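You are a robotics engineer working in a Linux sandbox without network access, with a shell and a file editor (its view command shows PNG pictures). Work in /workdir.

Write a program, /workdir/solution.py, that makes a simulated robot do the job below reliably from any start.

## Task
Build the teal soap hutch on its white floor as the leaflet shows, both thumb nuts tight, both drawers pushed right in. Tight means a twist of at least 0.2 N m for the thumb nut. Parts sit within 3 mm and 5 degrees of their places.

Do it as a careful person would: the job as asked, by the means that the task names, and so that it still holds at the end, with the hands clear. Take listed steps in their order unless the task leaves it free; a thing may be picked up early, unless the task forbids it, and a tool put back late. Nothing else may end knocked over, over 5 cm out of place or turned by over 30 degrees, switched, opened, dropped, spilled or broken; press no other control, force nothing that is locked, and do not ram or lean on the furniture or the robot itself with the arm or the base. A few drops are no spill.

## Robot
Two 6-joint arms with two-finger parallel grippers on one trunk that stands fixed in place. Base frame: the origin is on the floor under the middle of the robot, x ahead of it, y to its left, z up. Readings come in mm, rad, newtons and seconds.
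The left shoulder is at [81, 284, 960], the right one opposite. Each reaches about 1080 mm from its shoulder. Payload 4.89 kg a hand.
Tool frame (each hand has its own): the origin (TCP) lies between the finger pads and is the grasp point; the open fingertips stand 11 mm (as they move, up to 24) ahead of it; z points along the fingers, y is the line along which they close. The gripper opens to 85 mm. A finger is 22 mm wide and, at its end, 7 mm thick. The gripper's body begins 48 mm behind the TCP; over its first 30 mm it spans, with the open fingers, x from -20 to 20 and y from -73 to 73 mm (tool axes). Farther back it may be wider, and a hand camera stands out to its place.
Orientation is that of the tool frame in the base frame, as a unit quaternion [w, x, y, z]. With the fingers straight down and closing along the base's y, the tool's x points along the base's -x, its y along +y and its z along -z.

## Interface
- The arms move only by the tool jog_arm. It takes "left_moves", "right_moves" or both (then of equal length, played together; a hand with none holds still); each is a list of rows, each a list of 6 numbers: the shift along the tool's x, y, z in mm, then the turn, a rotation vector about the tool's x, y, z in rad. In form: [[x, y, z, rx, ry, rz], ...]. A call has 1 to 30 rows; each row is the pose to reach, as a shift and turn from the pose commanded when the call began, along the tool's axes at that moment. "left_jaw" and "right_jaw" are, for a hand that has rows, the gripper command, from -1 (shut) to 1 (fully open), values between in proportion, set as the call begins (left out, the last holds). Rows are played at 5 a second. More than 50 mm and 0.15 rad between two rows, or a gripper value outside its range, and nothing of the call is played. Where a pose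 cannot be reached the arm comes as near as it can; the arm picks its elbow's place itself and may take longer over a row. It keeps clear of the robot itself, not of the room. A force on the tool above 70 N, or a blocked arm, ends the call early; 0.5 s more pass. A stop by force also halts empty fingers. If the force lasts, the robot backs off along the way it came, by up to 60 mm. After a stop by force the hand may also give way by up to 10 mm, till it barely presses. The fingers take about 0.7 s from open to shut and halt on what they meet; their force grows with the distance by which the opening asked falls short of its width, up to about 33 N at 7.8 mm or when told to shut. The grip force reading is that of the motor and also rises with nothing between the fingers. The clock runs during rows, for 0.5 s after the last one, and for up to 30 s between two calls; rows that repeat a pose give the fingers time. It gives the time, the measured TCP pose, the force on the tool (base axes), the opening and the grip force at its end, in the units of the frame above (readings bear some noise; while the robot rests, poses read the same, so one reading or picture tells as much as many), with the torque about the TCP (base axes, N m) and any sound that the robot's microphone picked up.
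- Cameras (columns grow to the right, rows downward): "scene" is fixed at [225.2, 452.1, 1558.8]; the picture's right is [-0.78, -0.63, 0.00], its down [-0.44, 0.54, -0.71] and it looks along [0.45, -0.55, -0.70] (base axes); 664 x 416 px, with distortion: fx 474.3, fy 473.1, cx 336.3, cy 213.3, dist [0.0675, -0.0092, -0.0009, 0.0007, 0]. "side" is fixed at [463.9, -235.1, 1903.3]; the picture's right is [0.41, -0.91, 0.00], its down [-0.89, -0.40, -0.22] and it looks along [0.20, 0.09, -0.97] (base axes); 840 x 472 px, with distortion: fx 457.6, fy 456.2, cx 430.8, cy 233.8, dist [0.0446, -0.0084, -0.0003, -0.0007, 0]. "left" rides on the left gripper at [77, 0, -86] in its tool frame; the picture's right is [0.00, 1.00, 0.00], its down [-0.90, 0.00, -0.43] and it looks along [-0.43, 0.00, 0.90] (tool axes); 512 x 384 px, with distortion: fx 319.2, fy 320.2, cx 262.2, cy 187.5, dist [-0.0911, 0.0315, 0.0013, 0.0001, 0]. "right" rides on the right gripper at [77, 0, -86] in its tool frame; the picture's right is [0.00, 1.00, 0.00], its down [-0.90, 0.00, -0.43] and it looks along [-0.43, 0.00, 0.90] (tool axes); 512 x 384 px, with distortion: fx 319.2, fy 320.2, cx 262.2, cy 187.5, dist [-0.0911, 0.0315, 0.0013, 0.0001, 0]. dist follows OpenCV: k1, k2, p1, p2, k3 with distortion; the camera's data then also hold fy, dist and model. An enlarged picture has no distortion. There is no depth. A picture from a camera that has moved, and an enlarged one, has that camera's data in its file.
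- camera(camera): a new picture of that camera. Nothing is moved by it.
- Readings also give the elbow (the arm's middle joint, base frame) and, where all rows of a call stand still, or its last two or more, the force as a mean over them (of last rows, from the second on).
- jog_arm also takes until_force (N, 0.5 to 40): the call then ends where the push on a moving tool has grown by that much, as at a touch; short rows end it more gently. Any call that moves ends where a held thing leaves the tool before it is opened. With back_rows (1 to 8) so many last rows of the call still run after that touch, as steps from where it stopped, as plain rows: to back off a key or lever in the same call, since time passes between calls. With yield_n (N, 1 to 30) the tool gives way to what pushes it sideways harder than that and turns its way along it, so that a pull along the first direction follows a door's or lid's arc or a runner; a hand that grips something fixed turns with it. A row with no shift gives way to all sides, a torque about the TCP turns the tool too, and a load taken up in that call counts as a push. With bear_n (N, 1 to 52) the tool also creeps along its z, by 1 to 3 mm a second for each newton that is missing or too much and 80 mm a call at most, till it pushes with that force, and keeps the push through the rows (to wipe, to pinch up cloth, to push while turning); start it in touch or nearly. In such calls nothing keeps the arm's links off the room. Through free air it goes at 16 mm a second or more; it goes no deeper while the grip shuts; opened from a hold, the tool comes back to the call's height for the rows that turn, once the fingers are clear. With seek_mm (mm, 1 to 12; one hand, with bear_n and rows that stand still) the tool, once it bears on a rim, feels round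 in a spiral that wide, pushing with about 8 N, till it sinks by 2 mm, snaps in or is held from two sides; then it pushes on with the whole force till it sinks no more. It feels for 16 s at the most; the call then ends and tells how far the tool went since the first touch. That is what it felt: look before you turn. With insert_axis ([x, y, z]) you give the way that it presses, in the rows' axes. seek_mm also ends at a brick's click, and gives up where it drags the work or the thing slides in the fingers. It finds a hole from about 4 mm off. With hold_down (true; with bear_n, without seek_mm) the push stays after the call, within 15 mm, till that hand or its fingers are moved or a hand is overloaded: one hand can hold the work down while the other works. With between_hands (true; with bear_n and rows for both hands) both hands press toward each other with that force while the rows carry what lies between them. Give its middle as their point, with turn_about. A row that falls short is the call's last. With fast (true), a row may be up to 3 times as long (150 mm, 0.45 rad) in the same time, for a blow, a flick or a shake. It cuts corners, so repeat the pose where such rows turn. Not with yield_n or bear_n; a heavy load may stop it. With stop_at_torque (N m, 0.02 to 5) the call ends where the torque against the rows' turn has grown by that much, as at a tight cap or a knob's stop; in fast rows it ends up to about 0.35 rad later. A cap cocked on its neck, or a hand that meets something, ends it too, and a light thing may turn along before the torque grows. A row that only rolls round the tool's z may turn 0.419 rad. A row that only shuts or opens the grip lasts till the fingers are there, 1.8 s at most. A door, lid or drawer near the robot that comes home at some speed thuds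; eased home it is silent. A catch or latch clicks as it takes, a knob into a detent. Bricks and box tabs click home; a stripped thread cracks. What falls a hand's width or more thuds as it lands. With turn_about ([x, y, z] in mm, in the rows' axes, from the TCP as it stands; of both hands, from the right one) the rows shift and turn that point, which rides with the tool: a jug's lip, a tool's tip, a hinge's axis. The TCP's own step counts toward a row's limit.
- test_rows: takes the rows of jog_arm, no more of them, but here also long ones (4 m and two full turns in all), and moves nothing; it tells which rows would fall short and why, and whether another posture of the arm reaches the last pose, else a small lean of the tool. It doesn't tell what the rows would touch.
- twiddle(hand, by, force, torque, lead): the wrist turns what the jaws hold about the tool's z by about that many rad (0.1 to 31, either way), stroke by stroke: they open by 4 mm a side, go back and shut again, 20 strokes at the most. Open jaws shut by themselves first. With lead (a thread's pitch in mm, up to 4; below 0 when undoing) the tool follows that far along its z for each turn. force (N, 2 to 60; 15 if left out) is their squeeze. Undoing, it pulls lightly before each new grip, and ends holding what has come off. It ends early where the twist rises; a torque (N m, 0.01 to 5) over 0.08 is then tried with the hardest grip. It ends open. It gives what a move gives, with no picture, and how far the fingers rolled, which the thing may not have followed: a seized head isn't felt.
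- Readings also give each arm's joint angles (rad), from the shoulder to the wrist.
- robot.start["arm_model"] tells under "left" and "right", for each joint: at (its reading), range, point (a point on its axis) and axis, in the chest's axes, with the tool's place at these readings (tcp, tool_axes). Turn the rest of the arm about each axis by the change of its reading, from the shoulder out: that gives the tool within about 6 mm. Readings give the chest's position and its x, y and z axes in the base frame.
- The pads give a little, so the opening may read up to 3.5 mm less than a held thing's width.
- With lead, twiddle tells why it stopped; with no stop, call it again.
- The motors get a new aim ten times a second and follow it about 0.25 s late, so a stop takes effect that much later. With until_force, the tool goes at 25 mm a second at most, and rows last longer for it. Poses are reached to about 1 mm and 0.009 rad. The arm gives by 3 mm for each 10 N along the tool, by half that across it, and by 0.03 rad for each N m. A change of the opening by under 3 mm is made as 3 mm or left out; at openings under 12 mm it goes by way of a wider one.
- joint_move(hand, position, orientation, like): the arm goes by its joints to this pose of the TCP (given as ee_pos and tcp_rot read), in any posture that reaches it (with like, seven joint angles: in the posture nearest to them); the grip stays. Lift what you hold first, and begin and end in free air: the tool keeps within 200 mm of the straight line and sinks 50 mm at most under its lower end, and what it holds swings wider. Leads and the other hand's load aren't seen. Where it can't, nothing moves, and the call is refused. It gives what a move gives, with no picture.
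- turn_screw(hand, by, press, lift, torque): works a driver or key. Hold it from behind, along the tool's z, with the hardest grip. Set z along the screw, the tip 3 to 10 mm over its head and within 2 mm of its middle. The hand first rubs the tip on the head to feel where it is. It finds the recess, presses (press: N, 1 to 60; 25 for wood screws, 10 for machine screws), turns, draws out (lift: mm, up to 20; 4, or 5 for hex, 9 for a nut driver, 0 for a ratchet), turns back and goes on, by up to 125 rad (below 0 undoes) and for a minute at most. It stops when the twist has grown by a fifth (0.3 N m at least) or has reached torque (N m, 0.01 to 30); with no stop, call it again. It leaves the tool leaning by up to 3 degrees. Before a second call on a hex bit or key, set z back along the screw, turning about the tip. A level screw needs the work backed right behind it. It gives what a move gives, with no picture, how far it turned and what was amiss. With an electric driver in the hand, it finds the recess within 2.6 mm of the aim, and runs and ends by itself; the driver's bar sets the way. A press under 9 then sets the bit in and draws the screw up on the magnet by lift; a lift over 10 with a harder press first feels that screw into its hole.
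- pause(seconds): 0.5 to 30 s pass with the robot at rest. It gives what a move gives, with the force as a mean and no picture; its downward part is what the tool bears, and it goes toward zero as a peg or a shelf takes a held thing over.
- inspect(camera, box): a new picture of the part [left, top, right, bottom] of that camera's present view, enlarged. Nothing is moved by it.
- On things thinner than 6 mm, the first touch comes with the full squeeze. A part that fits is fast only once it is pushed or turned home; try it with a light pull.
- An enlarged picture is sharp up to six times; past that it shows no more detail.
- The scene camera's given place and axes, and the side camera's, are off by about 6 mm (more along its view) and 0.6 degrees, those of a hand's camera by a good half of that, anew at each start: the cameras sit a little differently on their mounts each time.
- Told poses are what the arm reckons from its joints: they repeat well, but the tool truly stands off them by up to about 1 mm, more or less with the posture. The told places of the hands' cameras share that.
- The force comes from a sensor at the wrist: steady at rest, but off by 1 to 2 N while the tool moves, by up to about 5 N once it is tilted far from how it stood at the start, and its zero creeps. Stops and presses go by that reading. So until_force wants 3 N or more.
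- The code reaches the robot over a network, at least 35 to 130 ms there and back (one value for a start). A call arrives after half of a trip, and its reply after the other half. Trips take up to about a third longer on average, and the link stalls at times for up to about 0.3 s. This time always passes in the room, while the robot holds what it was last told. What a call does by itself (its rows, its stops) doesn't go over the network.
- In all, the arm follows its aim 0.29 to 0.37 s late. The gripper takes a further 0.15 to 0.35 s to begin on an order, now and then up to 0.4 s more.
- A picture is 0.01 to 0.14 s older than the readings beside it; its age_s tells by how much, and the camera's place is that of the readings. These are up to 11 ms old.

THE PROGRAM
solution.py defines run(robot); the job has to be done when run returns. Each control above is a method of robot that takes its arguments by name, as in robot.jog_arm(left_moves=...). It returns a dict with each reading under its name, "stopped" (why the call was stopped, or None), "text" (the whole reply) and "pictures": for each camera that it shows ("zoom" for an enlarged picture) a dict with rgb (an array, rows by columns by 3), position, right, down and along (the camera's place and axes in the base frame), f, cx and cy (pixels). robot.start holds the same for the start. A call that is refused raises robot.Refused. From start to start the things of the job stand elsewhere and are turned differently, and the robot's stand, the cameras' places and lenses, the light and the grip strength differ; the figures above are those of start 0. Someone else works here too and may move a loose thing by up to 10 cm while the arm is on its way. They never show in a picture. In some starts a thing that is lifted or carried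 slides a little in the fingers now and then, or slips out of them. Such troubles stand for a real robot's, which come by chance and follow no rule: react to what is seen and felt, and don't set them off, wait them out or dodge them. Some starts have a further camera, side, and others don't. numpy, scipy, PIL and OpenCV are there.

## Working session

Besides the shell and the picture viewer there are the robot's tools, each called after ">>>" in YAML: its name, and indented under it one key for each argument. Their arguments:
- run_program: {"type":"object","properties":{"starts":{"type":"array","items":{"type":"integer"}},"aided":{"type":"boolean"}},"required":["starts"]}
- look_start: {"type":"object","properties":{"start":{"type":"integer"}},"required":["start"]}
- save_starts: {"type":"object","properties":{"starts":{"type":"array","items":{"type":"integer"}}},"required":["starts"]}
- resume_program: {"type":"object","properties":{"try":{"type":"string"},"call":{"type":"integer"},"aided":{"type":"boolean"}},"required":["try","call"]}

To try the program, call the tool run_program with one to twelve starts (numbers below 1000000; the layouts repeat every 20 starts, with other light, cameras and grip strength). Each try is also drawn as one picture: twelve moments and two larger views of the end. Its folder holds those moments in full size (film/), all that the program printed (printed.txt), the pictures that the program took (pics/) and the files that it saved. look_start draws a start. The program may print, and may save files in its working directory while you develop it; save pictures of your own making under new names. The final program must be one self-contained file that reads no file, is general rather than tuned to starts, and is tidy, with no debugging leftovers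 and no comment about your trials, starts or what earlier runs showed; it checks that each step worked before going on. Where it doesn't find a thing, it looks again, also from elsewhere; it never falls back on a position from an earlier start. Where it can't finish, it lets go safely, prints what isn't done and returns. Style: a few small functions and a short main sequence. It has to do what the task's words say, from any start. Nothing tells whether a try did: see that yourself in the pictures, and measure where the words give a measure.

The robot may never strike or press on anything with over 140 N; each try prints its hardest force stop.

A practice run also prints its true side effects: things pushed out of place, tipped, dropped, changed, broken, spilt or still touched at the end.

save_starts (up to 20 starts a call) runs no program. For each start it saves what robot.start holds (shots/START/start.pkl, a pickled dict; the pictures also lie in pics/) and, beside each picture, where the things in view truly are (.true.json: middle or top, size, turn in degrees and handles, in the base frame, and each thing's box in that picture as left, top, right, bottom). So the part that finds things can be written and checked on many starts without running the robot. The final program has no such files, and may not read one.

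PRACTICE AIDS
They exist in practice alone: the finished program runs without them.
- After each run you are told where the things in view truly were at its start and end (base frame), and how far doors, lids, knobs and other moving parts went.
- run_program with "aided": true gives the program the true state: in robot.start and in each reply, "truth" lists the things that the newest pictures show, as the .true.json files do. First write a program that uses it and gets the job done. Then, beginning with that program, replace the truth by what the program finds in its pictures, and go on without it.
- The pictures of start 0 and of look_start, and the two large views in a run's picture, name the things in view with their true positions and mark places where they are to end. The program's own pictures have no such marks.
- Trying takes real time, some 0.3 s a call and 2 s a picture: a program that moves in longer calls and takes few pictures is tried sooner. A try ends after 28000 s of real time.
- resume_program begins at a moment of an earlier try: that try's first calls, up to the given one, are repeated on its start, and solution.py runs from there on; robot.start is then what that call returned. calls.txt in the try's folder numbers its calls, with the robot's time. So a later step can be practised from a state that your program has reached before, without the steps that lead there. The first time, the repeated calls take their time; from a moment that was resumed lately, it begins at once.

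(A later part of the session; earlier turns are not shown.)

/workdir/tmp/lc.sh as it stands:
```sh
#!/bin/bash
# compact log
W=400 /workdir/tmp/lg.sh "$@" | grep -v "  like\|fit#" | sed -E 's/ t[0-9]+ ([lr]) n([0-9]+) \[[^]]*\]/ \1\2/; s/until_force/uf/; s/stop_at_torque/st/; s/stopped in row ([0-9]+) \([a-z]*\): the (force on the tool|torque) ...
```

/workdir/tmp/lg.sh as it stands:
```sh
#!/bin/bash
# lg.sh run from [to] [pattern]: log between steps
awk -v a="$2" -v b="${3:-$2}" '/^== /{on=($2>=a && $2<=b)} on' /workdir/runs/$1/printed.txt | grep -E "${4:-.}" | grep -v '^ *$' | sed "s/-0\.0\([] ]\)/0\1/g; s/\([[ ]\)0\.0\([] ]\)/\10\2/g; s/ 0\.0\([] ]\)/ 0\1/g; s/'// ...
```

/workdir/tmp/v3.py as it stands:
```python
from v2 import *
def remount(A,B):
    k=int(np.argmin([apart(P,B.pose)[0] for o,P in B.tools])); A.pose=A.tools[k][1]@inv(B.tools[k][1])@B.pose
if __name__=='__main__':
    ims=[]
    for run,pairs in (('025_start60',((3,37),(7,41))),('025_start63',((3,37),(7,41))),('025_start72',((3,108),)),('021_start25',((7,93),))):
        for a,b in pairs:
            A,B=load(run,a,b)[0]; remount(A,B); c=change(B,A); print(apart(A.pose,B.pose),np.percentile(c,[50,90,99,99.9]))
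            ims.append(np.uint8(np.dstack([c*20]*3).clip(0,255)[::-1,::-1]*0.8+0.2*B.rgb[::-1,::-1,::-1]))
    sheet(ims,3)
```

>>> run_program:
  starts: [100,102,107,116]
  aided: true

```text
start 100: the program ran to its end; ended at 951 s after 286 calls; force stops 0; side effects: hutch dowel0 on the floor; picture: runs/027_start100/film.png
truly, at the start (base frame, mm): hutch dowel middle [650.0, 279.0, 762.0], turned -90.0 degrees; hutch dowel middle [650.0, 243.0, 762.0], turned -90.0 degrees; hutch dowel middle [650.0, 207.0, 762.0], turned -90.0 degrees; hutch dowel middle [650.0, 171.0, 762.0], turned -90.0 degrees; left cheek middle [830.0, 216.0, 840.0], turned -90.0 degrees; right cheek middle [830.0, 154.0, 840.0], turned -90.0 degrees; back panel middle [835.0, 285.0, 826.0], turned 0.0 degrees; divided shelf middle [920.0, -451.0, 761.0], turned -101.0 degrees; token drawer middle [712.0, -386.0, 765.0], turned -87.0 degrees; token drawer middle [730.0, -624.0, 765.0], turned -2.0 degrees; gallery rod middle [845.0, 85.0, 769.0], turned 0.0 degrees; hutch roof middle [669.0, -140.0, 761.0], turned -91.0 degrees; thumb nut middle [684.0, 69.0, 748.0], turned -171.0 degrees; thumb nut middle [703.0, 151.0, 748.0], turned 168.0 degrees
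truly, at the end (base frame, mm): hutch dowel middle [513.0, 320.0, 4.0], turned -121.0 degrees; hutch dowel middle [890.0, 5.0, 762.0], turned 29.0 degrees; hutch dowel middle [795.0, -265.0, 762.0], turned 70.0 degrees; hutch dowel middle [890.0, -266.0, 762.0], turned -143.0 degrees; left cheek middle [830.0, 216.0, 840.0], turned -90.0 degrees; right cheek middle [830.0, 154.0, 840.0], turned -90.0 degrees; back panel middle [835.0, 285.0, 826.0], turned 0.0 degrees; divided shelf middle [920.0, -451.0, 761.0], turned -101.0 degrees; token drawer middle [712.0, -386.0, 765.0], turned -87.0 degrees; token drawer middle [730.0, -624.0, 765.0], turned -2.0 degrees; gallery rod middle [845.0, 85.0, 769.0], turned 0.0 degrees; hutch roof middle [653.0, -126.0, 761.0], turned -90.0 degrees; thumb nut middle [684.0, 69.0, 748.0], turned -171.0 degrees; thumb nut middle [703.0, 151.0, 748.0], turned 168.0 degrees
                                                                                                                                                                                                                                                                                                                                                                                                                                                                                                                                                                                                                                                                                                                                                                                                                                                                                                                                                                                                                                                                                                                                                                                                                                                                                                                                                                                                                                                                                                                                   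                                                                                                                                                                                                                                                                                                                                                                                                                                                                                                                                                                                                                                                                                                                                                                                           
9#26:drag True [1.8 -1.4 -0.5 -0.0 -0.1 -0.1] 0#35:0.3 1#87:0.3 2#138:0.3 3#190:FAILED#285 <run_path>.Failure: the dowel was not found again | LOST#45, search dowel#46, LOST#97, search dowel#98, LOST#148, search dowel#149, LOST#201, search dowel#202 real 1595s

start 102: the program ran to its end; ended at 1220 s after 331 calls; force stops 0; side effects: none; picture: runs/027_start102/film.png
truly, at the start (base frame, mm): hutch dowel middle [650.0, 329.0, 762.0], turned -90.0 degrees; hutch dowel middle [650.0, 293.0, 762.0], turned -90.0 degrees; hutch dowel middle [650.0, 257.0, 762.0], turned -90.0 degrees; hutch dowel middle [650.0, 221.0, 762.0], turned -90.0 degrees; left cheek middle [830.0, 266.0, 840.0], turned -90.0 degrees; right cheek middle [830.0, 204.0, 840.0], turned -90.0 degrees; back panel middle [835.0, 335.0, 826.0], turned 0.0 degrees; divided shelf middle [908.0, -386.0, 761.0], turned 94.0 degrees; token drawer middle [712.0, -328.0, 765.0], turned -93.0 degrees; token drawer middle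 [690.0, -512.0, 765.0], turned -22.0 degrees; gallery rod middle [845.0, 135.0, 769.0], turned 0.0 degrees; hutch roof middle [685.0, -83.0, 761.0], turned -89.0 degrees; thumb nut middle [634.0, 114.0, 748.0], turned -106.0 degrees; thumb nut middle [709.0, 238.0, 748.0], turned 13.0 degrees; hutch floor middle [850.0, -80.0, 755.0], turned -90.0 degrees
truly, at the end (base frame, mm): hutch dowel middle [595.0, 267.0, 744.0], turned -139.0 degrees; hutch dowel middle [650.0, 203.0, 761.0], turned 119.0 degrees; hutch dowel middle [795.0, -216.0, 762.0], turned 46.0 degrees; hutch dowel middle [890.0, -216.0, 762.0], turned 42.0 degrees; left cheek middle [830.0, 266.0, 840.0], turned -90.0 degrees; right cheek middle [830.0, 204.0, 840.0], turned -90.0 degrees; back panel middle [835.0, 335.0, 826.0], turned 0.0 degrees; divided shelf middle [908.0, -386.0, 761.0], turned 94.0 degrees; token drawer middle [712.0, -328.0, 765.0], turned -93.0 degrees; token drawer middle [690.0, -512.0, 765.0], turned -22.0 degrees; gallery rod middle [868.0, 134.0, 769.0], turned 0.0 degrees; hutch roof middle [656.0, -84.0, 761.0], turned -91.0 degrees; thumb nut middle [634.0, 114.0, 748.0], turned -106.0 degrees; thumb nut middle [709.0, 238.0, 748.0], turned 13.0 degrees
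                                                                                                                                                                                                                                                                                                                                                                                                                                                                                                                                                                                                                                                                                                                                                                                                                                                                                                                                                                                                                                                                                                                                                                                                                                                                                                                                                                                                                                                                                                                                                                                                                                                                                                                                                                                                                                                                                                                                                                                                                                                                                                                                                                                                                                                                      
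9#26:drag True [1.8 -0.3 -0.4 0.0 -0.0 -1.0] 0#35:0.3 1#88:0.3 2#139:FAILED#235 <run_path>.Failure: the dowel was not found again 3#236:FAILED#330 <run_path>.Failure: the dowel was not found again | LOST#45, search dowel#46, LOST#98, search dowel#99, LOST#150, search dowel#151, LOST#245, search dowel#246 real 2113s

start 107: the program ran to its end; ended at 1055 s after 401 calls; force stops 0; side effects: none; picture: runs/027_start107/film.png
truly, at the start (base frame, mm): hutch dowel middle [650.0, 129.0, 762.0], turned -90.0 degrees; hutch dowel middle [650.0, 93.0, 762.0], turned -90.0 degrees; hutch dowel middle [650.0, 57.0, 762.0], turned -90.0 degrees; hutch dowel middle [650.0, 21.0, 762.0], turned -90.0 degrees; left cheek middle [830.0, 66.0, 840.0], turned -90.0 degrees; right cheek middle [830.0, 4.0, 840.0], turned -90.0 degrees; back panel middle [835.0, 135.0, 826.0], turned 0.0 degrees; divided shelf middle [911.0, -619.0, 761.0], turned -90.0 degrees; token drawer middle [711.0, -541.0, 765.0], turned -95.0 degrees; token drawer middle [724.0, -765.0, 765.0], turned 177.0 degrees; gallery rod middle [845.0, -65.0, 769.0], turned 0.0 degrees; hutch roof middle [679.0, -239.0, 761.0], turned 95.0 degrees; thumb nut middle [646.0, -47.0, 748.0], turned 47.0 degrees; thumb nut middle [710.0, 11.0, 748.0], turned 12.0 degrees; hutch floor middle [850.0, -280.0, 755.0], turned -90.0 degrees
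truly, at the end (base frame, mm): hutch dowel middle [596.0, 49.0, 757.0], turned -83.0 degrees; hutch dowel middle [890.0, -145.0, 762.0], turned -93.0 degrees; hutch dowel middle [796.0, -415.0, 762.0], turned 0.0 degrees; hutch dowel middle [890.0, -415.0, 762.0], turned -103.0 degrees; left cheek middle [830.0, 66.0, 840.0], turned -90.0 degrees; right cheek middle [830.0, 4.0, 840.0], turned -90.0 degrees; back panel middle [835.0, 135.0, 826.0], turned 0.0 degrees; divided shelf middle [911.0, -619.0, 761.0], turned -90.0 degrees; token drawer middle [711.0, -541.0, 765.0], turned -95.0 degrees; token drawer middle [724.0, -765.0, 765.0], turned 177.0 degrees; gallery rod middle [840.0, -65.0, 769.0], turned 0.0 degrees; hutch roof middle [651.0, -239.0, 761.0], turned 88.0 degrees; thumb nut middle [646.0, -47.0, 748.0], turned 47.0 degrees; thumb nut middle [708.0, 16.0, 748.0], turned 19.0 degrees
                                                                                                                                                                                                                                                                                                                                                                                                                                                                                                                                                                                                                                                                                                                                                                                                                                                                                                                                                                                                                                                                                                                                                                                                                                                                                                                                                                                                                                                                                                                                      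                                                                                                                                                                                                                                                                                                                                                                                                                                                                                                                                                                                                                                                                                     
9#26:drag True [-2.7 1.2 -0.2 -0.0 -0.0 -1.7] 0#35:0.3 1#87:0.2 2#278:0.4 3#330:FAILED#400 <run_path>.Failure: no hand gets at the dowel | LOST#45, search dowel#46, LOST#97, search dowel#98, LOST#122, search dowel#123, jam dowel#165, jam dowel#177, jam dowel#189, jam dowel#201, jam dowel#213, LOST#288, search dowel#289, LOST#340, search dowel#341 real 1683s

start 116: the program ran to its end; ended at 956 s after 289 calls; force stops 0; side effects: hutch dowel2 on the floor; picture: runs/027_start116/film.png
truly, at the start (base frame, mm): hutch dowel middle [700.0, 329.0, 762.0], turned -90.0 degrees; hutch dowel middle [700.0, 293.0, 762.0], turned -90.0 degrees; hutch dowel middle [700.0, 257.0, 762.0], turned -90.0 degrees; hutch dowel middle [700.0, 221.0, 762.0], turned -90.0 degrees; left cheek middle [880.0, 266.0, 840.0], turned -90.0 degrees; right cheek middle [880.0, 204.0, 840.0], turned -90.0 degrees; back panel middle [885.0, 335.0, 826.0], turned 0.0 degrees; divided shelf middle [1002.0, -438.0, 761.0], turned -89.0 degrees; token drawer middle [803.0, -336.0, 765.0], turned -79.0 degrees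; token drawer middle [778.0, -539.0, 765.0], turned 127.0 degrees; gallery rod middle [895.0, 135.0, 769.0], turned 0.0 degrees; hutch roof middle [731.0, -72.0, 761.0], turned -93.0 degrees; thumb nut middle [672.0, 120.0, 748.0], turned -77.0 degrees; thumb nut middle [753.0, 241.0, 748.0], turned -121.0 degrees
truly, at the end (base frame, mm): hutch dowel middle [845.0, 54.0, 762.0], turned -49.0 degrees; hutch dowel middle [940.0, 54.0, 762.0], turned 43.0 degrees; hutch dowel middle [122.0, 333.0, 4.0], turned 66.0 degrees; hutch dowel middle [941.0, -216.0, 762.0], turned -54.0 degrees; left cheek middle [880.0, 266.0, 840.0], turned -90.0 degrees; right cheek middle [880.0, 204.0, 840.0], turned -90.0 degrees; back panel middle [885.0, 335.0, 826.0], turned 0.0 degrees; divided shelf middle [1002.0, -438.0, 761.0], turned -89.0 degrees; token drawer middle [803.0, -336.0, 765.0], turned -79.0 degrees; token drawer middle [778.0, -539.0, 765.0], turned 127.0 degrees; gallery rod middle [895.0, 135.0, 769.0], turned 0.0 degrees; hutch roof middle [698.0, -72.0, 761.0], turned -88.0 degrees; thumb nut middle [672.0, 120.0, 748.0], turned -77.0 degrees; thumb nut middle [753.0, 241.0, 748.0], turned -121.0 degrees
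                                                                                                                                                                                                                                                                                                                                                                                                                                                                                                                                                                                                                                                                                                                                                                                                                                                                                                                                                                                                                                                                                                                                                                                                                                                                                                                                                                                                                                                                                                                                                                                                                                                                                                                                                                                                                                                                                                                                                                                                                                                                                                                                                                                                                                                                                                                                 
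9#26:drag True [2.8 0.9 -0.6 0.0 0.0 2.0] 0#35:0.1 1#89:FAILED#184 <run_path>.Failure: the dowel was not found again 2#185:0.3 3#236:0.1 | LOST#45, search dowel#46, LOST#99, search dowel#100, LOST#194, search dowel#195, LOST#246, search dowel#247 real 1625s
```

```bash
cd /workdir; grep -h "INJECT\|  truth\|PLAN\|Trying" runs/027_start1*/printed.txt | cut -c1-190; W=200 tmp/lc.sh 027_start102 2 4 | grep "cands\|close\|=="
```

```text
 PLAN right cost 1 w8 play 14 skew 0 tilt 0 home set_down
  INJECT drop dowel at [810.6 -64.3 894.4]
Trying again: the dowel slipped out of the fingers.
  truth [([650.0, 279.0, 762.0], -90.0, 0), ([650.0, 243.0, 762.0], -90.0, 0), ([650.0, 207.0, 762.0], -90.0, 0), ([810.0, -64.0, 775.0], -98.0, 0)] mine [810.9 -65.2 775.8]
 PLAN right cost 1 w8 play 14 skew 0 tilt 0 home set_down
 PLAN right cost 2 w8 play 14 skew 0 tilt 0 home set_down
  INJECT drop dowel at [751.9 -13.9 892.7]
Trying again: the dowel slipped out of the fingers.
  truth [([650.0, 279.0, 762.0], -90.0, 0), ([650.0, 243.0, 762.0], -90.0, 0), ([732.0, -9.0, 744.0], -90.0, 90), ([890.0, -266.0, 762.0], -143.0, 0)] mine [732.7 -10.2 743.9]
 PLAN right cost 32 w8 play 16 skew 25 tilt 60 home set_down
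 PLAN right cost 2 w8 play 14 skew 0 tilt 30 home set_down
  INJECT drop dowel at [622.7 156.0 885.1]
Trying again: the dowel slipped out of the fingers.
  truth [([650.0, 279.0, 762.0], -90.0, 0), ([623.0, 158.0, 757.0], -98.0, 0), ([795.0, -265.0, 762.0], 70.0, 0), ([890.0, -266.0, 762.0], -143.0, 0)] mine [623.7 157.9 756.9]
 PLAN left cost 2 w8 play 14 skew 0 tilt 20 home set_down
 PLAN left cost 2 w8 play 14 skew 0 tilt 10 home set_down
  INJECT drop dowel at [583.6 279.4 857.2]
Trying again: the dowel slipped out of the fingers.
  truth [([513.0, 320.0, 4.0], -121.0, 90), ([890.0, 5.0, 762.0], 29.0, 0), ([795.0, -265.0, 762.0], 70.0, 0), ([890.0, -266.0, 762.0], -143.0, 0)] mine [751.8 3.0 754.5]
 PLAN right cost 2 w8 play 14 skew 0 tilt 10 home set_down
  INJECT drop dowel at [733.9 118.5 889.6]
Trying again: the dowel slipped out of the fingers.
  truth [([650.0, 329.0, 762.0], -90.0, 0), ([650.0, 293.0, 762.0], -90.0, 0), ([650.0, 257.0, 762.0], -90.0, 0), ([715.0, 116.0, 744.0], -88.0, 90)] mine [714.2 116.4 744.7]
 PLAN right cost 18 w8 play 14 skew 0 tilt 45 home set_down
 PLAN right cost 2 w8 play 14 skew 0 tilt 20 home set_down
  INJECT drop dowel at [747.4 49.6 890.3]
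Trying again: the dowel slipped out of the fingers.
  truth [([650.0, 329.0, 762.0], -90.0, 0), ([650.0, 293.0, 762.0], -90.0, 0), ([711.0, 33.0, 744.0], 124.0, 90), ([890.0, -216.0, 762.0], 42.0, 0)] mine [711.5 33.4 743.9]
 PLAN left cost 30 w8 play 6 skew 0 tilt 60 home set_down
 PLAN left cost 2 w8 play 14 skew 0 tilt 20 home set_down
  INJECT drop dowel at [657.7 218.6 883.9]
Trying again: the dowel slipped out of the fingers.
  truth [([650.0, 329.0, 762.0], -90.0, 0), ([651.0, 202.0, 761.0], 121.0, 90), ([795.0, -216.0, 762.0], 46.0, 0), ([890.0, -216.0, 762.0], 42.0, 0)] mine [752.3 68.2 753.5]
 PLAN left cost 2 w8 play 14 skew 0 tilt 10 home set_down
  INJECT drop dowel at [646.1 203.3 833.6]
Trying again: the dowel slipped out of the fingers.
  truth [([595.0, 267.0, 744.0], -139.0, 90), ([650.0, 203.0, 761.0], 119.0, 90), ([795.0, -216.0, 762.0], 46.0, 0), ([890.0, -216.0, 762.0], 42.0, 0)] mine [763.1 74.7 756.4]
 PLAN right cost 1 w8 play 14 skew 0 tilt 0 home set_down
  INJECT drop dowel at [647.1 19.4 846.9]
Trying again: the dowel slipped out of the fingers.
  truth [([650.0, 129.0, 762.0], -90.0, 0), ([650.0, 93.0, 762.0], -90.0, 0), ([650.0, 57.0, 762.0], -90.0, 0), ([650.0, 21.0, 762.0], -98.0, 0)] mine [651.2 20.9 762.5]
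 PLAN right cost 1 w8 play 14 skew 0 tilt 0 home set_down
 PLAN right cost 1 w8 play 14 skew 0 tilt 0 home set_down
  INJECT drop dowel at [715.2 -62.7 889.6]
Trying again: the dowel slipped out of the fingers.
  truth [([650.0, 129.0, 762.0], -90.0, 0), ([650.0, 93.0, 762.0], -90.0, 0), ([721.0, -7.0, 744.0], -26.0, 90), ([890.0, -415.0, 762.0], -104.0, 0)] mine [721.4 -7.1 744.1]
 PLAN right cost 33 w8 play 14 skew 0 tilt 45 home set_down
Trying again: the dowel slipped out of the fingers.
  truth [([650.0, 129.0, 762.0], -90.0, 0), ([650.0, 93.0, 762.0], -90.0, 0), ([732.0, -8.0, 744.0], -38.0, 90), ([890.0, -415.0, 762.0], -104.0, 0)] mine [733.1 -7.9 744.0]
 PLAN right cost 36 w8 play 6 skew 0 tilt 60 home set_down
Trying again: the dowel does not sit right in the fingers.
 PLAN right cost 33 w8 play 6 skew 0 tilt 60 home set_down
 PLAN right cost 2 w8 play 14 skew 0 tilt 10 home set_down
  INJECT drop dowel at [703.9 -61.7 894.5]
Trying again: the dowel slipped out of the fingers.
  truth [([650.0, 129.0, 762.0], -90.0, 0), ([713.0, 15.0, 761.0], 168.0, 90), ([796.0, -415.0, 762.0], 0.0, 180), ([890.0, -415.0, 762.0], -103.0, 0)] mine [712.0 13.5 761.5]
 PLAN right cost 13 w8 play 14 skew 0 tilt 45 home set_down
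 PLAN right cost 2 w8 play 14 skew 0 tilt 10 home set_down
  INJECT drop dowel at [595.2 48.1 827.2]
Trying again: the dowel slipped out of the fingers.
  truth [([596.0, 49.0, 757.0], -83.0, 0), ([890.0, -145.0, 762.0], -93.0, 180), ([796.0, -415.0, 762.0], 0.0, 180), ([890.0, -415.0, 762.0], -103.0, 0)] mine [793.5 31.6 776.9]
 PLAN right cost 2 w8 play 14 skew 0 tilt 20 home set_down
  INJECT drop dowel at [698.3 223.0 857.7]
Trying again: the dowel slipped out of the fingers.
  truth [([700.0, 329.0, 762.0], -90.0, 0), ([700.0, 293.0, 762.0], -90.0, 0), ([700.0, 257.0, 762.0], -90.0, 0), ([705.0, 219.0, 767.0], -99.0, 26)] mine [705.6 218.5 767.6]
 PLAN right cost 2 w8 play 14 skew 0 tilt 40 home set_down
 PLAN right cost 2 w8 play 14 skew 0 tilt 30 home set_down
  INJECT drop dowel at [657.4 163.3 877.9]
Trying again: the dowel slipped out of the fingers.
  truth [([700.0, 329.0, 762.0], -90.0, 0), ([700.0, 293.0, 762.0], -90.0, 0), ([122.0, 333.0, 4.0], 66.0, 90), ([941.0, -216.0, 762.0], -54.0, 0)] mine [708.4 257.0 760.8]
 PLAN left cost 2 w8 play 14 skew 0 tilt 30 home set_down
  INJECT drop dowel at [739.9 181.9 876.8]
Trying again: the dowel slipped out of the fingers.
  truth [([700.0, 329.0, 762.0], -90.0, 0), ([717.0, 166.0, 744.0], -56.0, 90), ([122.0, 333.0, 4.0], 66.0, 90), ([941.0, -216.0, 762.0], -54.0, 0)] mine [716.2 165.7 745.0]
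 PLAN left cost 13 w8 play 14 skew 0 tilt 45 home set_down
 PLAN left cost 2 w8 play 14 skew 0 tilt 10 home set_down
  INJECT drop dowel at [709.7 173.5 836.6]
Trying again: the dowel slipped out of the fingers.
  truth [([710.0, 174.0, 757.0], -109.0, 0), ([940.0, 54.0, 762.0], 43.0, 0), ([122.0, 333.0, 4.0], 66.0, 90), ([941.0, -216.0, 762.0], -54.0, 0)] mine [709.2 174.3 758.5]
 PLAN left cost 1 w8 play 14 skew 0 tilt 10 home set_down
== 2 dowel from call 139
cands 0.41@[652 289 746]90/7 0.36@[696 -210 743]5/87 0.34@[734 -3 744]1/17 0.30@[733 -39 745]1/21
cands 0.22@[660 271 757]-176/90 0.20@[660 272 757]-165/91 0.19@[660 273 758]178/90 0.19@[659 271 758]-173/90
close look#168 0.22 [660.3 288.5 756.5] [0.00 1.00 -0.01]
cands 0.22@[660 271 757]-176/90 0.00@[658 219 884]48/7
cands 0.18@[711 -225 745]-153/91 0.17@[702 -225 741]-2/90 0.11@[710 -228 745]-124/91 0.11@[692 -208 750]-5/85
close look#177 0.18 [711.2 -207.8 744.3] [0.03 1.00 -0.01]
cands 0.22@[660 271 757]-176/90 0.18@[711 -225 745]-153/91 0.00@[658 219 884]48/7
cands 0.54@[747 77 754]0/83 0.45@[750 53 753]-95/92 0.44@[650 292 746]91/3 0.39@[797 216 772]84/72
cands 0.38@[745 75 756]-54/88 0.37@[745 75 757]-75/89 0.36@[780 75 757]-77/91 0.36@[747 75 757]85/90
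close look#202 0.38 [762.9 75.0 756.5] [1.00 -0.02 0.03]
cands 0.38@[745 75 756]-54/88 0.22@[660 271 757]-176/90 0.18@[711 -225 745]-153/91 0.00@[658 219 884]48/7
cands 0.42@[752 51 754]-165/90 0.41@[752 51 754]-43/91 0.40@[752 82 753]-8/87 0.25@[755 66 738]120/12
close look#210 0.42 [752.3 68.2 753.5] [0.00 1.00 -0.01]
cands 0.42@[752 51 754]-165/90 0.38@[745 75 756]-54/88 0.22@[660 271 757]-176/90 0.18@[711 -225 745]-153/91
cands 0.56@[746 76 754]2/83 0.42@[650 292 745]91/7 0.39@[751 53 750]67/87 0.30@[982 -507 743]-80/85
cands 0.40@[745 75 756]-75/88 0.38@[745 75 756]-75/88 0.38@[746 75 756]-54/88 0.38@[780 74 757]-60/92
close look#227 0.40 [762.9 74.6 756.7] [1.00 -0.02 0.03]
cands 0.42@[752 51 754]-165/90 0.40@[745 75 756]-75/88 0.38@[745 75 756]-54/88 0.22@[660 271 757]-176/90
cands 0.29@[660 276 757]-28/91 0.27@[659 312 759]-156/87 0.23@[660 277 757]176/90 0.18@[659 280 758]180/90
close look#235 0.29 [660.1 293.9 756.9] [0.01 1.00 -0.02]
cands 0.42@[752 51 754]-165/90 0.40@[745 75 756]-75/88 0.38@[745 75 756]-54/88 0.29@[660 276 757]-28/91
== 3 dowel from call 236
cands 0.43@[651 331 748]-0/9 0.38@[734 -12 745]1/19 0.31@[792 55 737]0/10 0.30@[733 -37 745]0/21
cands 0.21@[662 326 748]121/22 0.20@[660 317 758]-176/90 0.20@[662 353 756]-137/71 0.18@[660 317 758]-166/91
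close look#263 0.21 [658.0 331.0 763.8] [-0.25 0.27 0.93]
cands 0.21@[662 326 748]121/22 0.00@[646 203 834]-17/0
cands 0.08@[743 -6 744]-121/18 0.08@[741 -19 744]120/16 0.08@[743 -13 744]179/10 0.07@[734 -14 741]60/27
close look#272 0.08 [740.3 -10.5 761.0] [-0.13 -0.28 0.95]
cands 0.21@[662 326 748]121/22 0.08@[743 -6 744]-121/18 0.00@[646 203 834]-17/0
cands 0.41@[649 329 740]-1/7 0.32@[749 46 760]56/81 0.31@[779 82 749]178/81 0.20@[801 221 772]98/71
cands 0.29@[658 326 741]180/29 0.20@[659 314 759]-16/90 0.16@[651 316 745]119/21 0.15@[660 314 757]172/89
close look#297 0.29 [649.8 327.9 756.4] [-0.47 0.12 0.88]
cands 0.29@[658 326 741]180/29 0.21@[662 326 748]121/22 0.08@[743 -6 744]-121/18 0.00@[646 203 834]-17/0
cands 0.36@[752 82 754]-167/83 0.33@[754 66 740]122/11 0.33@[752 82 754]-117/79 0.27@[759 43 759]164/89
close look#305 0.36 [750.5 64.7 756.4] [-0.08 -0.99 0.13]
cands 0.36@[752 82 754]-167/83 0.29@[658 326 741]180/29 0.21@[662 326 748]121/22 0.08@[743 -6 744]-121/18
cands 0.40@[649 329 742]-0/8 0.35@[745 77 755]8/85 0.24@[801 226 770]102/69 0.22@[776 85 749]-117/74
cands 0.18@[651 315 747]120/23 0.18@[647 321 744]61/32 0.18@[650 328 743]-0/11 0.15@[649 328 743]-120/26
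close look#322 0.18 [646.8 320.8 763.2] [-0.24 0.31 0.92]
cands 0.36@[752 82 754]-167/83 0.29@[658 326 741]180/29 0.21@[662 326 748]121/22 0.18@[651 315 747]120/23
cands 0.39@[746 76 755]-21/86 0.38@[780 74 757]63/92 0.38@[746 75 756]-77/88 0.37@[746 76 755]-0/86
close look#330 0.39 [763.1 74.7 756.4] [1.00 -0.06 0.07]
cands 0.39@[746 76 755]-21/86 0.36@[752 82 754]-167/83 0.29@[658 326 741]180/29 0.21@[662 326 748]121/22
```

```bash
cd /workdir; cat src/b2_search.py; sed -n 1,75p src/b_see.py
```

```text
# ---------------------------------------------------------------- searching the bench

CELL = 4.0
AREA_LOW, AREA_CELLS = np.array([440.0, -1020.0]), np.array([200, 430])


class Survey:
    """The colour slopes that several pictures agree on, in level planes over the bench.

    What the known things hide is left out, and so are their own edges and what has not changed.
    """

    def __init__(self, pictures, known):
        self.pictures, self.planes, self.sources = pictures, {}, []
        for picture in pictures:
            near, look, _ = render(picture, known)
            near[(look != np.roll(look, 1, 0)) | (look != np.roll(look, 1, 1))] = 1
            near[cv2.dilate(np.uint8(picture.fresh), np.ones((13, 13))) == 0] = 1
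            lab = cv2.GaussianBlur(picture.lab, (0, 0), picture.f / 330) * np.float32([0.5, 1, 1])
            self.sources.append(np.dstack([lab, cv2.dilate(near, np.ones((3, 3)))]))

    def plane(self, height):
        level = round(height / 5)
        if level not in self.planes:
            xs, ys = np.meshgrid(*(AREA_LOW[k] + CELL * np.arange(AREA_CELLS[k]) for k in (0, 1)), indexing="ij")
            total, count = 0, 0
            for picture, source in zip(self.pictures, self.sources):
                pixels, depth = picture.project(np.dstack([xs, ys, np.full_like(xs, 5 * level)]))
                view = cv2.remap(source, pixels.astype(np.float32), None, cv2.INTER_LINEAR, borderValue=(0, 0, 0, 1))
                seen = cv2.erode(np.uint8(view[..., 3] * np.maximum(depth - 8, 10) < 1), np.ones((3, 3)))
                slope = np.dstack(np.gradient(view[..., :3], axis=(0, 1))).transpose(2, 0, 1)
                total, count = total + seen * slope / (np.linalg.norm(slope, axis=0) + 3), count + seen
            self.planes[level] = np.float32(total / (count + 1.0))
        return self.planes[level]

    def match(self, thing, pose):
        """For every cell of the bench, how well the thing would fit there, lying as in pose."""
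        eye = shift(-300, 0, pose[2, 3] + 470) @ turn(Y, 147) @ turn(Z, -90)
        model = Picture(dict(f=400, cx=160, cy=160, rgb=np.zeros((320, 320, 3)), position=eye[:3, 3],
                             right=eye[:3, 0], down=eye[:3, 1], along=eye[:3, 2]), SAME)
        ghost = thing.at(pose)
        points, _, across, step, _ = outline(model, ghost, render(model, [ghost]))
        way = unit(leverage(model, points, across, SAME)[:, :2])
        weights = np.float32(way[:, :, None] * unit(step * [0.5, 1, 1])[:, None]).reshape(-1, 6)
        chosen = np.flatnonzero(step.any(1))
        chosen, inner = chosen[::len(chosen) // 90 + 1], AREA_CELLS - 90
        score = np.zeros(inner, np.float32)
        for k in chosen:
            i, j = np.round(points[k, :2] / CELL).astype(int).clip(-45, 45) + 45
            score += np.einsum("c,cij->ij", weights[k], self.plane(points[k, 2])[:, i:i + inner[0], j:j + inner[1]])
        return score / max(len(chosen), 1)

    def guesses(self, thing, lies):
        """The likeliest poses of a thing, out of all places and the given ways to lie."""
        lies, scores = np.array(lies), np.array([self.match(thing, lie) for lie in lies])
        for _ in range(400):
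            k, i, j = np.unravel_index(scores.argmax(), scores.shape)
            yield shift(*(AREA_LOW + CELL * (np.array([i, j]) + 45))) @ lies[k]
            alike = (np.abs(lies - lies[k]) < [0.55, 0.55, 0.55, 12]).all((1, 2))
            scores[alike, max(i - 5, 0):i + 6, max(j - 5, 0):j + 7] = -1


def stain(picture, colours, known):
    """Gives, for points, 1 where the picture shows one of the colours and nothing known accounts for it,
    -1 where it shows another, and 0 where it can't tell."""
    near, _, expected = render(picture, known)
    shown, expected = (hue(lab.reshape(-1, 3)).reshape(near.shape) for lab in (picture.lab, expected))
    mine = np.isin(shown, hue(np.array([LAB[colour] for colour in colours]))) & (picture.lab[..., 0] > 18)
    votes = cv2.GaussianBlur(np.where(mine, shown != expected, -1).astype(np.float32), (0, 0), 2)
    votes[[0, -1]] = votes[:, [0, -1]] = 0

    def vote(points):
        pixels, depth = picture.project(points)
        u, v = np.moveaxis(pixels.clip(0, picture.size - 1).astype(int), -1, 0)
        return np.where(points[..., 2] < BENCH - 4, -2, votes[v, u] * (near[v, u] * (depth - 10) < 1)).mean(-1)
    return vote


def tumbled(pictures, thing, known, bounds):
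    """The poses, turned anyhow, in which a large thing covers the most of its colours that is not accounted for."""
    random, middle, size = np.random.default_rng(0), thing.dots.mean(0), np.ptp(thing.dots, axis=0)
    dots = (random.choice(thing.dots, 150) - middle) * np.sqrt(random.uniform(0.3, 1.1, (150, 1)))
    votes = {picture: stain(picture, {face[2] for face in thing.faces} & {"white", "teal"}, known) for picture in pictures}

    def cover(places, axes):
        points = dots @ axes.swapaxes(-1, -2) + places[..., None, :]
        sights = (np.einsum("...i,...ij->...j", unit(places - picture.pose[:3, 3]), axes) for picture in pictures)
        return sum(vote(points) * (np.abs(sight) @ (1 / size)) for vote, sight in zip(votes.values(), sights))

    places = random.uniform(*bounds, (30000, 3))
    axes = Rotation.random(len(places), random).as_matrix()
    keep = np.argsort(-cover(places, axes))[:300]
    places, axes = places[keep], axes[keep]
    for scale in np.geomspace(1, 0.04, 25):
        steps = random.normal(size=(len(places), 30, 6)) * scale * (np.arange(30) > 0)[:, None]
        places = places[:, None] + 40 * steps[..., :3]
        axes = Rotation.from_rotvec(0.6 * steps[..., 3:].reshape(-1, 3)).as_matrix().reshape(-1, 30, 3, 3) @ axes[:, None]
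        covers = cover(places, axes)
        keep = np.argsort(-covers.max(1))[:round(60 + 240 * scale)]
        places, axes = (tried[keep, covers[keep].argmax(1)] for tried in (places, axes))
    poses = []
    for place, rotation in zip(places, Rotation.from_matrix(axes).as_rotvec()):
        pose = twist(np.r_[place, rotation]) @ shift(*-middle)
        if all(max(apart(pose, other)) > 20 for other in poses):
            poses.append(pose)
    return poses

# ---------------------------------------------------------------- fitting shapes to pictures

LAB = {"bench": (42, 10, 16), "white": (72, 1, 4), "teal": (55, -30, -3), "wood": (50, 14, 30),
       "brass": (42, 5, 42), "steel": (42, 0, 2), "dark": (12, 2, 3)}
BEVEL = 0.6  # the radius to which the parts' edges are rounded


class Picture:
    """An undistorted picture; its pose has the columns right, down, along and position."""

    def __init__(self, data, mount):
        self.f, self.centre = data["f"], np.array([data["cx"], data["cy"]])
        self.pose = shift(*data["position"])
        axes = np.array([data["right"], data["down"], data["along"]]).T
        self.pose[:3, :3] = Rotation.from_matrix(axes).as_matrix()
        self.pose = self.pose @ mount
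        rgb = cv2.GaussianBlur(data["rgb"].astype(np.float32) / 255, (0, 0), 0.7)
        self.lab = cv2.cvtColor(rgb, cv2.COLOR_RGB2Lab)
        self.size = np.array(self.lab.shape[1::-1])
        self.hands, self.fresh = [], np.ones(self.lab.shape[:2], bool)

    def project(self, points):
        """Pixels and depths of points of the base frame."""
        local = placed(inv(self.pose), points)
        return local[..., :2] / np.maximum(local[..., 2:], 1) * self.f + self.centre, local[..., 2]

    def compare(self, earlier):
        """Marks as fresh only the pixels near those that differ from an earlier picture from the same place."""
        pixels = np.dstack(np.indices(self.fresh.shape)[::-1])
        points = placed(self.pose, 600 * np.insert((pixels - self.centre) / self.f, 2, 1, axis=2))
        old = cv2.remap(earlier.lab, np.float32(earlier.project(points)[0]), None, cv2.INTER_LINEAR, borderMode=cv2.BORDER_REPLICATE)
        new, old = (np.dstack([60 * np.log(lab[..., 0] + 16), 100 * lab[..., 1:] / (lab[..., :1] + 16)]) for lab in (self.lab, old))
        new, square = new - np.median(new - old, axis=(0, 1)), np.ones((3, 3))
        change = np.linalg.norm(new - new.clip(cv2.erode(old, square), cv2.dilate(old, square)), axis=2)
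        self.fresh = cv2.dilate(np.uint8(cv2.blur(change, (3, 3)) > 5), square) > 0


def render(picture, things):
    """The nearness (one over depth), look and colour that each pixel ought to have."""
    near = np.zeros(picture.size[::-1], np.float32)
    index = np.zeros(near.shape, np.int32)
    looks, colours = [hash(("bench", 0, 0, 2))], [LAB["bench"]]
    for thing in things + picture.hands:
        view = inv(picture.pose) @ thing.pose
        for corners, normal, colour, rounded in thing.faces:
            local, facing = placed(view, corners), view[:3, :3] @ normal
            if facing @ local[0] >= 0 or local[:, 2].min() < 8:
                continue
            pixels = local[:, :2] / local[:, 2:] * picture.f + picture.centre
            low = np.maximum(pixels.min(0).astype(int), 0)
            high = np.minimum(pixels.max(0).astype(int) + 2, picture.size)
            if (high <= low).any():
                continue
            inside = np.zeros((high - low)[::-1], np.uint8)
            cv2.fillPoly(inside, [np.round((pixels - low) * 16).astype(np.int32)], 1, shift=4)
            u, v = ((np.arange(low[k], high[k]) - picture.centre[k]) / picture.f for k in (0, 1))
            nearness = (facing[0] * u + facing[1] * v[:, None] + facing[2]) / (facing @ local[0])
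            nearness = nearness.clip(1 / local[:, 2].max(), 1 / local[:, 2].min())
            window = np.s_[low[1]:high[1], low[0]:high[0]]
            front = (inside > 0) & (nearness > near[window])
            near[window][front], index[window][front] = nearness[front], len(looks)
            way = () if rounded else np.round(2 * thing.pose[:3, :3] @ normal).astype(int).tolist()
            looks.append(hash((colour, *way)))
            colours.append(LAB[colour])
    return cv2.erode(near, np.ones((3, 3))), np.array(looks)[index], np.array(colours, np.float32)[index]


def outline(picture, thing, rendering):
    """Points on the edges of a thing that the picture ought to show.

    Gives the points, their pixels, the direction across the edge, the colour step to expect
    in that direction, and whether the edge stands apart from others.
    """
    a, b = placed(thing.pose, thing.edges[:, 0]), placed(thing.pose, thing.edges[:, 1])
```

```bash
cd /workdir; W=200 tmp/lc.sh 027_start107 1 2 | sed -n 22,200p | grep -v "jaw: 1.0\|cands" | sed -n 1,62p; cat tmp/t3.py | head -40
```

```text
close look#115 0.82 [721.4 -7.1 744.1] [0.43 0.90 0.02]
truth [([650.0, 129.0, 762.0], -90.0, 0), ([650.0, 93.0, 762.0], -90.0, 0), ([721.0, -7.0, 744.0], -26.0, 90), ([890.0, -415.0, 762.0], -104.0, 0)] mine [721.4 -7.1 744.1]
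plan dowel: right cost 32.7 pt [0 0 12] tilt 45 lean 0 set_down 3.2s
PLAN right cost 33 w8 play 14 skew 0 tilt 45 home set_down
#117 r22 {jaw: -0.48} -> [691.9 -70.2 814.2] F[-2.2 0.7 0.4] T[-0.14 -0.17 -0.28] o22.1
#119 r1  -> [696.8 -59.1 799.3] F[-2.4 1.1 0.5] T[-0.18 -0.19 -0.30] o22.1
#120 r10 {uf: 8} -> [710.9 -29.6 768.3] F[-3.1 -2.8 5.7] T[-0.32 -0.34 -0.36] o22.4
#121 r3 {jaw: -1.0} -> [711.9 -27.8 767.6] F[-2.3 1.2 4.8] T[-0.30 -0.30 -0.27] o7.5
#122 LOST the dowel slipped out of the fingers at [711.3 -27.9 790.3]  []
Trying again: the dowel slipped out of the fingers.
#123 r9 {uf: 5} -> [699.6 -53.6 817.9] F[-2.1 1.6 0.2] T[-0.23 -0.18 -0.32] o0.0
close look#140 0.90 [733.1 -7.9 744.0] [0.61 0.79 0.01]
truth [([650.0, 129.0, 762.0], -90.0, 0), ([650.0, 93.0, 762.0], -90.0, 0), ([732.0, -8.0, 744.0], -38.0, 90), ([890.0, -415.0, 762.0], -104.0, 0)] mine [733.1 -7.9 744.0]
plan dowel: right cost 35.7 pt [0 0 12] tilt 60 lean 0 set_down 3.6s
PLAN right cost 36 w8 play 6 skew 0 tilt 60 home set_down
#142 r21 {jaw: -0.67} -> [701.3 -49.2 828.3] F[-1.2 0.6 0.8] T[-0.14 -0.11 -0.11] o14.0
#144 r1  -> [706.0 -40.5 808.6] F[-2.0 0.8 0.7] T[-0.13 -0.20 -0.15] o14.0
#145 r10 {uf: 8} -> [721.9 -22.6 771.2] F[-3.2 -2.6 8.0] T[-0.06 -0.07 -0.11] o13.5
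#146 r3 {jaw: -1.0} -> [722.0 -21.6 768.5] F[-2.3 0.1 5.0] T[-0.18 -0.16 -0.15] o7.5
#147 r3  -> [721.6 -21.6 797.2] F[-1.7 1.1 0.5] T[-0.19 -0.19 -0.17] o7.5
#148 r25  -> [785.2 -393.0 824.9] F[2.1 -1.0 0.7] T[0.19 0.11 -0.23] o7.5
meas#151 dowel held err [-2.2 -1.3 -0.3] rel [-0.2 0.5 -0.1] tilt 179 yaw -1.0 [-15.8 -0.9 45.1 -0.1 0.1 75.0]
#152 r4  -> [800.8 -392.2 798.9] F[1.8 -1.0 0.5] T[0.16 0.09 -0.21] o7.5
meas#156 dowel held err [-4.8 0.7 0.9] rel [-2.9 2.5 1.1] tilt 179 yaw -1.0 [-2.5 2.2 20.3 -0.1 0.2 75.0]
#157 r1  -> [803.2 -393.6 798.1] F[1.9 -0.8 0.5] T[0.13 0.08 -0.20] o7.5
meas#161 dowel held err [-4.8 1.5 1.1] rel [-2.8 3.3 1.3] tilt 179 yaw -1.0 [-0.5 1.0 19.5 -0.1 0.2 75.0]
#162 r1 {uf: 7} -> [804.1 -394.4 797.2] F[2.1 -0.9 0.4] T[0.12 0.14 -0.23] o7.5
#163 r10 {uf: 7} -> [804.4 -394.1 792.8] F[2.0 -0.6 0.8] T[0.08 0.12 -0.22] o7.5 STOP8
#164 r1  -> [803.5 -394.6 797.1] F[1.6 -1.1 0] T[0.09 0.10 -0.22] o7.5
#165 r1  -> [802.5 -394.9 798.0] F[2.2 -0.9 0] T[0.08 0.16 -0.27] o7.5
#166 r4  -> [787.9 -394.6 825.1] F[2.7 -1.1 -0.2] T[0.09 0.18 -0.31] o7.5
meas#168 dowel held err [-6.9 3.4 2.0] rel [-5.0 5.2 2.2] tilt 179 yaw -1.0 [-17.7 1.9 47.4 0.4 0.2 75.0]
#169 r5  -> [805.4 -397.2 796.8] F[1.8 -0.9 0.4] T[0.14 0.10 -0.19] o7.5
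meas#173 dowel held err [-7.0 2.9 2.8] rel [-5.0 4.7 2.9] tilt 179 yaw -1.0 [-0.8 -0.6 19.2 0.4 0.4 75.0]
#174 r1 {uf: 7} -> [805.3 -397.1 796.8] F[1.8 -0.7 0.4] T[0.14 0.12 -0.21] o7.5
#175 r10 {uf: 7} -> [805.2 -397.0 793.2] F[2.0 -1.0 1.8] T[0.18 0.09 -0.18] o7.5 STOP7
#176 r1  -> [806.2 -397.0 796.3] F[2.3 -1.4 -0.4] T[0.08 0.17 -0.29] o7.5
#177 r1  -> [806.0 -395.8 795.8] F[2.3 -1.5 0.1] T[0.15 0.14 -0.29] o7.5
#178 r4  -> [791.0 -396.9 824.2] F[2.3 -1.0 -0.2] T[0.04 0.15 -0.28] o7.5
meas#180 dowel held err [-8.4 4.6 3.0] rel [-6.4 6.4 3.1] tilt 179 yaw -1.0 [-16.2 1.0 47.4 -0.1 0.7 75.0]
#181 r5  -> [807.1 -398.0 795.7] F[1.7 -1.3 1.0] T[0.22 0.07 -0.18] o7.5
meas#185 dowel held err [-9.5 5.2 3.9] rel [-7.5 7.0 4.0] tilt 179 yaw -1.0 [-1.2 0.7 19.3 0.1 0.3 74.9]
#186 r2 {uf: 7} -> [808.0 -398.0 795.5] F[1.6 -1.2 0.6] T[0.19 0.09 -0.17] o7.5
#187 r10 {uf: 7} -> [808.1 -397.9 793.2] F[2.0 -1.3 1.7] T[0.15 0.12 -0.21] o7.5 STOP6
#188 r1  -> [808.1 -398.0 795.3] F[2.1 -1.4 -0.1] T[0.09 0.15 -0.27] o7.5
#189 r1  -> [807.5 -397.7 795.4] F[2.3 -1.4 0.1] T[0.14 0.14 -0.28] o7.5
#190 r4  -> [791.6 -398.2 823.4] F[2.5 -1.3 0.1] T[0.13 0.16 -0.29] o7.5
meas#192 dowel held err [-9.1 5.8 3.6] rel [-7.1 7.6 3.8] tilt 179 yaw -1.0 [-16.8 1.3 47.0 0 0.3 75.1]
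#193 r5  -> [808.6 -399.6 795.4] F[2.2 -1.1 0.7] T[0.17 0.13 -0.25] o7.5
meas#197 dowel held err [-9.6 4.9 3.6] rel [-7.6 6.7 3.8] tilt 179 yaw 0 [0.8 -0.6 19.0 -0.2 0 75.4]
#198 r1 {uf: 7} -> [807.7 -400.4 794.1] F[2.1 -0.9 0.7] T[0.17 0.11 -0.24] o7.5
#199 r10 {uf: 7} -> [808.1 -400.5 793.2] F[1.9 -1.3 1.1] T[0.12 0.15 -0.24] o7.5 STOP6
#200 r1  -> [808.1 -399.6 795.1] F[2.2 -1.3 0.3] T[0.15 0.15 -0.27] o7.5
#201 r1  -> [808.1 -399.6 795.0] F[2.3 -1.1 0] T[0.10 0.16 -0.27] o7.5
#202 r4  -> [793.3 -398.8 822.7] F[2.1 -1.0 0.2] T[0.13 0.16 -0.24] o7.5
meas#204 dowel held err [-9.2 5.2 3.5] rel [-7.3 7.0 3.7] tilt 179 yaw -1.0 [-14.9 0.8 45.9 0.3 0 74.9]
#205 r4  -> [808.3 -399.1 795.4] F[2.1 -0.9 0.4] T[0.12 0.12 -0.21] o7.5
meas#209 dowel held err [-9.1 5.2 4.1] rel [-7.2 7.0 4.3] tilt 179 yaw -1.0 [0.2 -0.2 18.5 0.2 -0.3 74.8]
#210 r1 {uf: 7} -> [808.8 -397.9 795.2] F[1.7 -1.2 0.9] T[0.19 0.07 -0.19] o7.5
#211 r11 {uf: 7} -> [808.9 -398.0 793.5] F[1.9 -1.1 1.7] T[0.13 0.11 -0.20] o7.5 STOP6
#212 r1  -> [809.2 -398.8 794.9] F[2.4 -1.1 0.1] T[0.10 0.16 -0.27] o7.5
#213 r1  -> [808.5 -400.0 795.5] F[2.1 -1.2 0.3] T[0.16 0.15 -0.25] o7.5
from v3 import *
HUTCH=[]
def cellof(run,ns,refs=(3,4,7,8)):
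    pics,things,h=load(run,*ns); HUTCH[:]=h; F=things[0].pose
    if not any(t.name=='rests' for t in things): things.append(Thing('rests',rests_shape(),F@shift(-5,215,29)@turn(Z,90)))
    if not any(t.name=='comb' for t in things): things.append(Thing('comb',comb_shape(),F@shift(-20,279.5,5)))
    for A,B in zip(load(run,*refs)[0],pics): remount(A,B); B.compare(A)
    c=type('C',(Cell,),{'__init__':lambda s:None})(); c.things=things; c.floor=things[0]; c.shots={0:pics}; c.fences=[Thing("leaflet", [box("white", (200, 400), both(1400), (0, 280))], F)]
    settle(c,[t for t in things if isinstance(t,Part)]); return c
def show(c,part,hunches,truth):
    t0=time.time(); S=suspects(c,part,hunches)
    print(part.name,'truth',truth,*[f'\n   {s:.2f} {placed(p,part.corners.mean(0))} {p[:3,2]}' for s,p in S[:4]],round(time.time()-t0)); return S
def close(c,run,ns,part):
    import lib
    pics=load(run,*ns)[0]; lib.look_round=lambda *a:pics; lib.nearest_arm=lambda *a:None; t0=time.time()
    s,part.pose=close_look(c,part); print(f'  close {s:.2f}',placed(part.pose,part.corners.mean(0)),np.round(part.pose[:3,2],2).tolist(),round(time.time()-t0)); return [overlay(p,[part],c.others(part)) for p in pics]
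def lost(c,name): return max([t for t in c.things if t.name==name and t not in HUTCH and (name=='dowel' or t.pose[1,3]>-100)],key=lambda t:t.pose[2,3]-t.pose[1,3]/100)
if __name__=='__main__':
    ims=[]
    for run,ns,name,origin,truth,cl in [('025_start60',(37,38,41,42),'dowel',(651,172,745),(655,170,767),(70,72,74,76)),('025_start63',(37,38,41,42),'dowel',(651,221,745),(795,17,775),(70,74,76)),
        ('025_start72',(108,109,112,113),'dowel',(700,193,745),(700,193,762),(124,126,128,130)),('021_start25',(89,90,93,94),'dowel',(650,57,745),'?',None),('025_start67',(442,443,446,447),'thumb nut',(709,13,740),(690,-21,748,180),(450,452,454,456))][int(sys.argv[1]):int(sys.argv[2])]:
        c=cellof(run,ns); part=lost(c,name); S=show(c,part,[shift(*origin),part.pose],truth); part.pose=S[0][1]
        ims+=[np.uint8(p.rgb[::-1,::-1,::-1]*(0.3+0.7*p.fresh[::-1,::-1,None])) for p in c.shots[0][::2]]
        if cl: ims+=close(c,run,cl,part)[-1:]
        else: ims.append(ims[0]*0)
    sheet(ims,3,f'/workdir/tmp/m{1+int(sys.argv[1])//3}.png')
```

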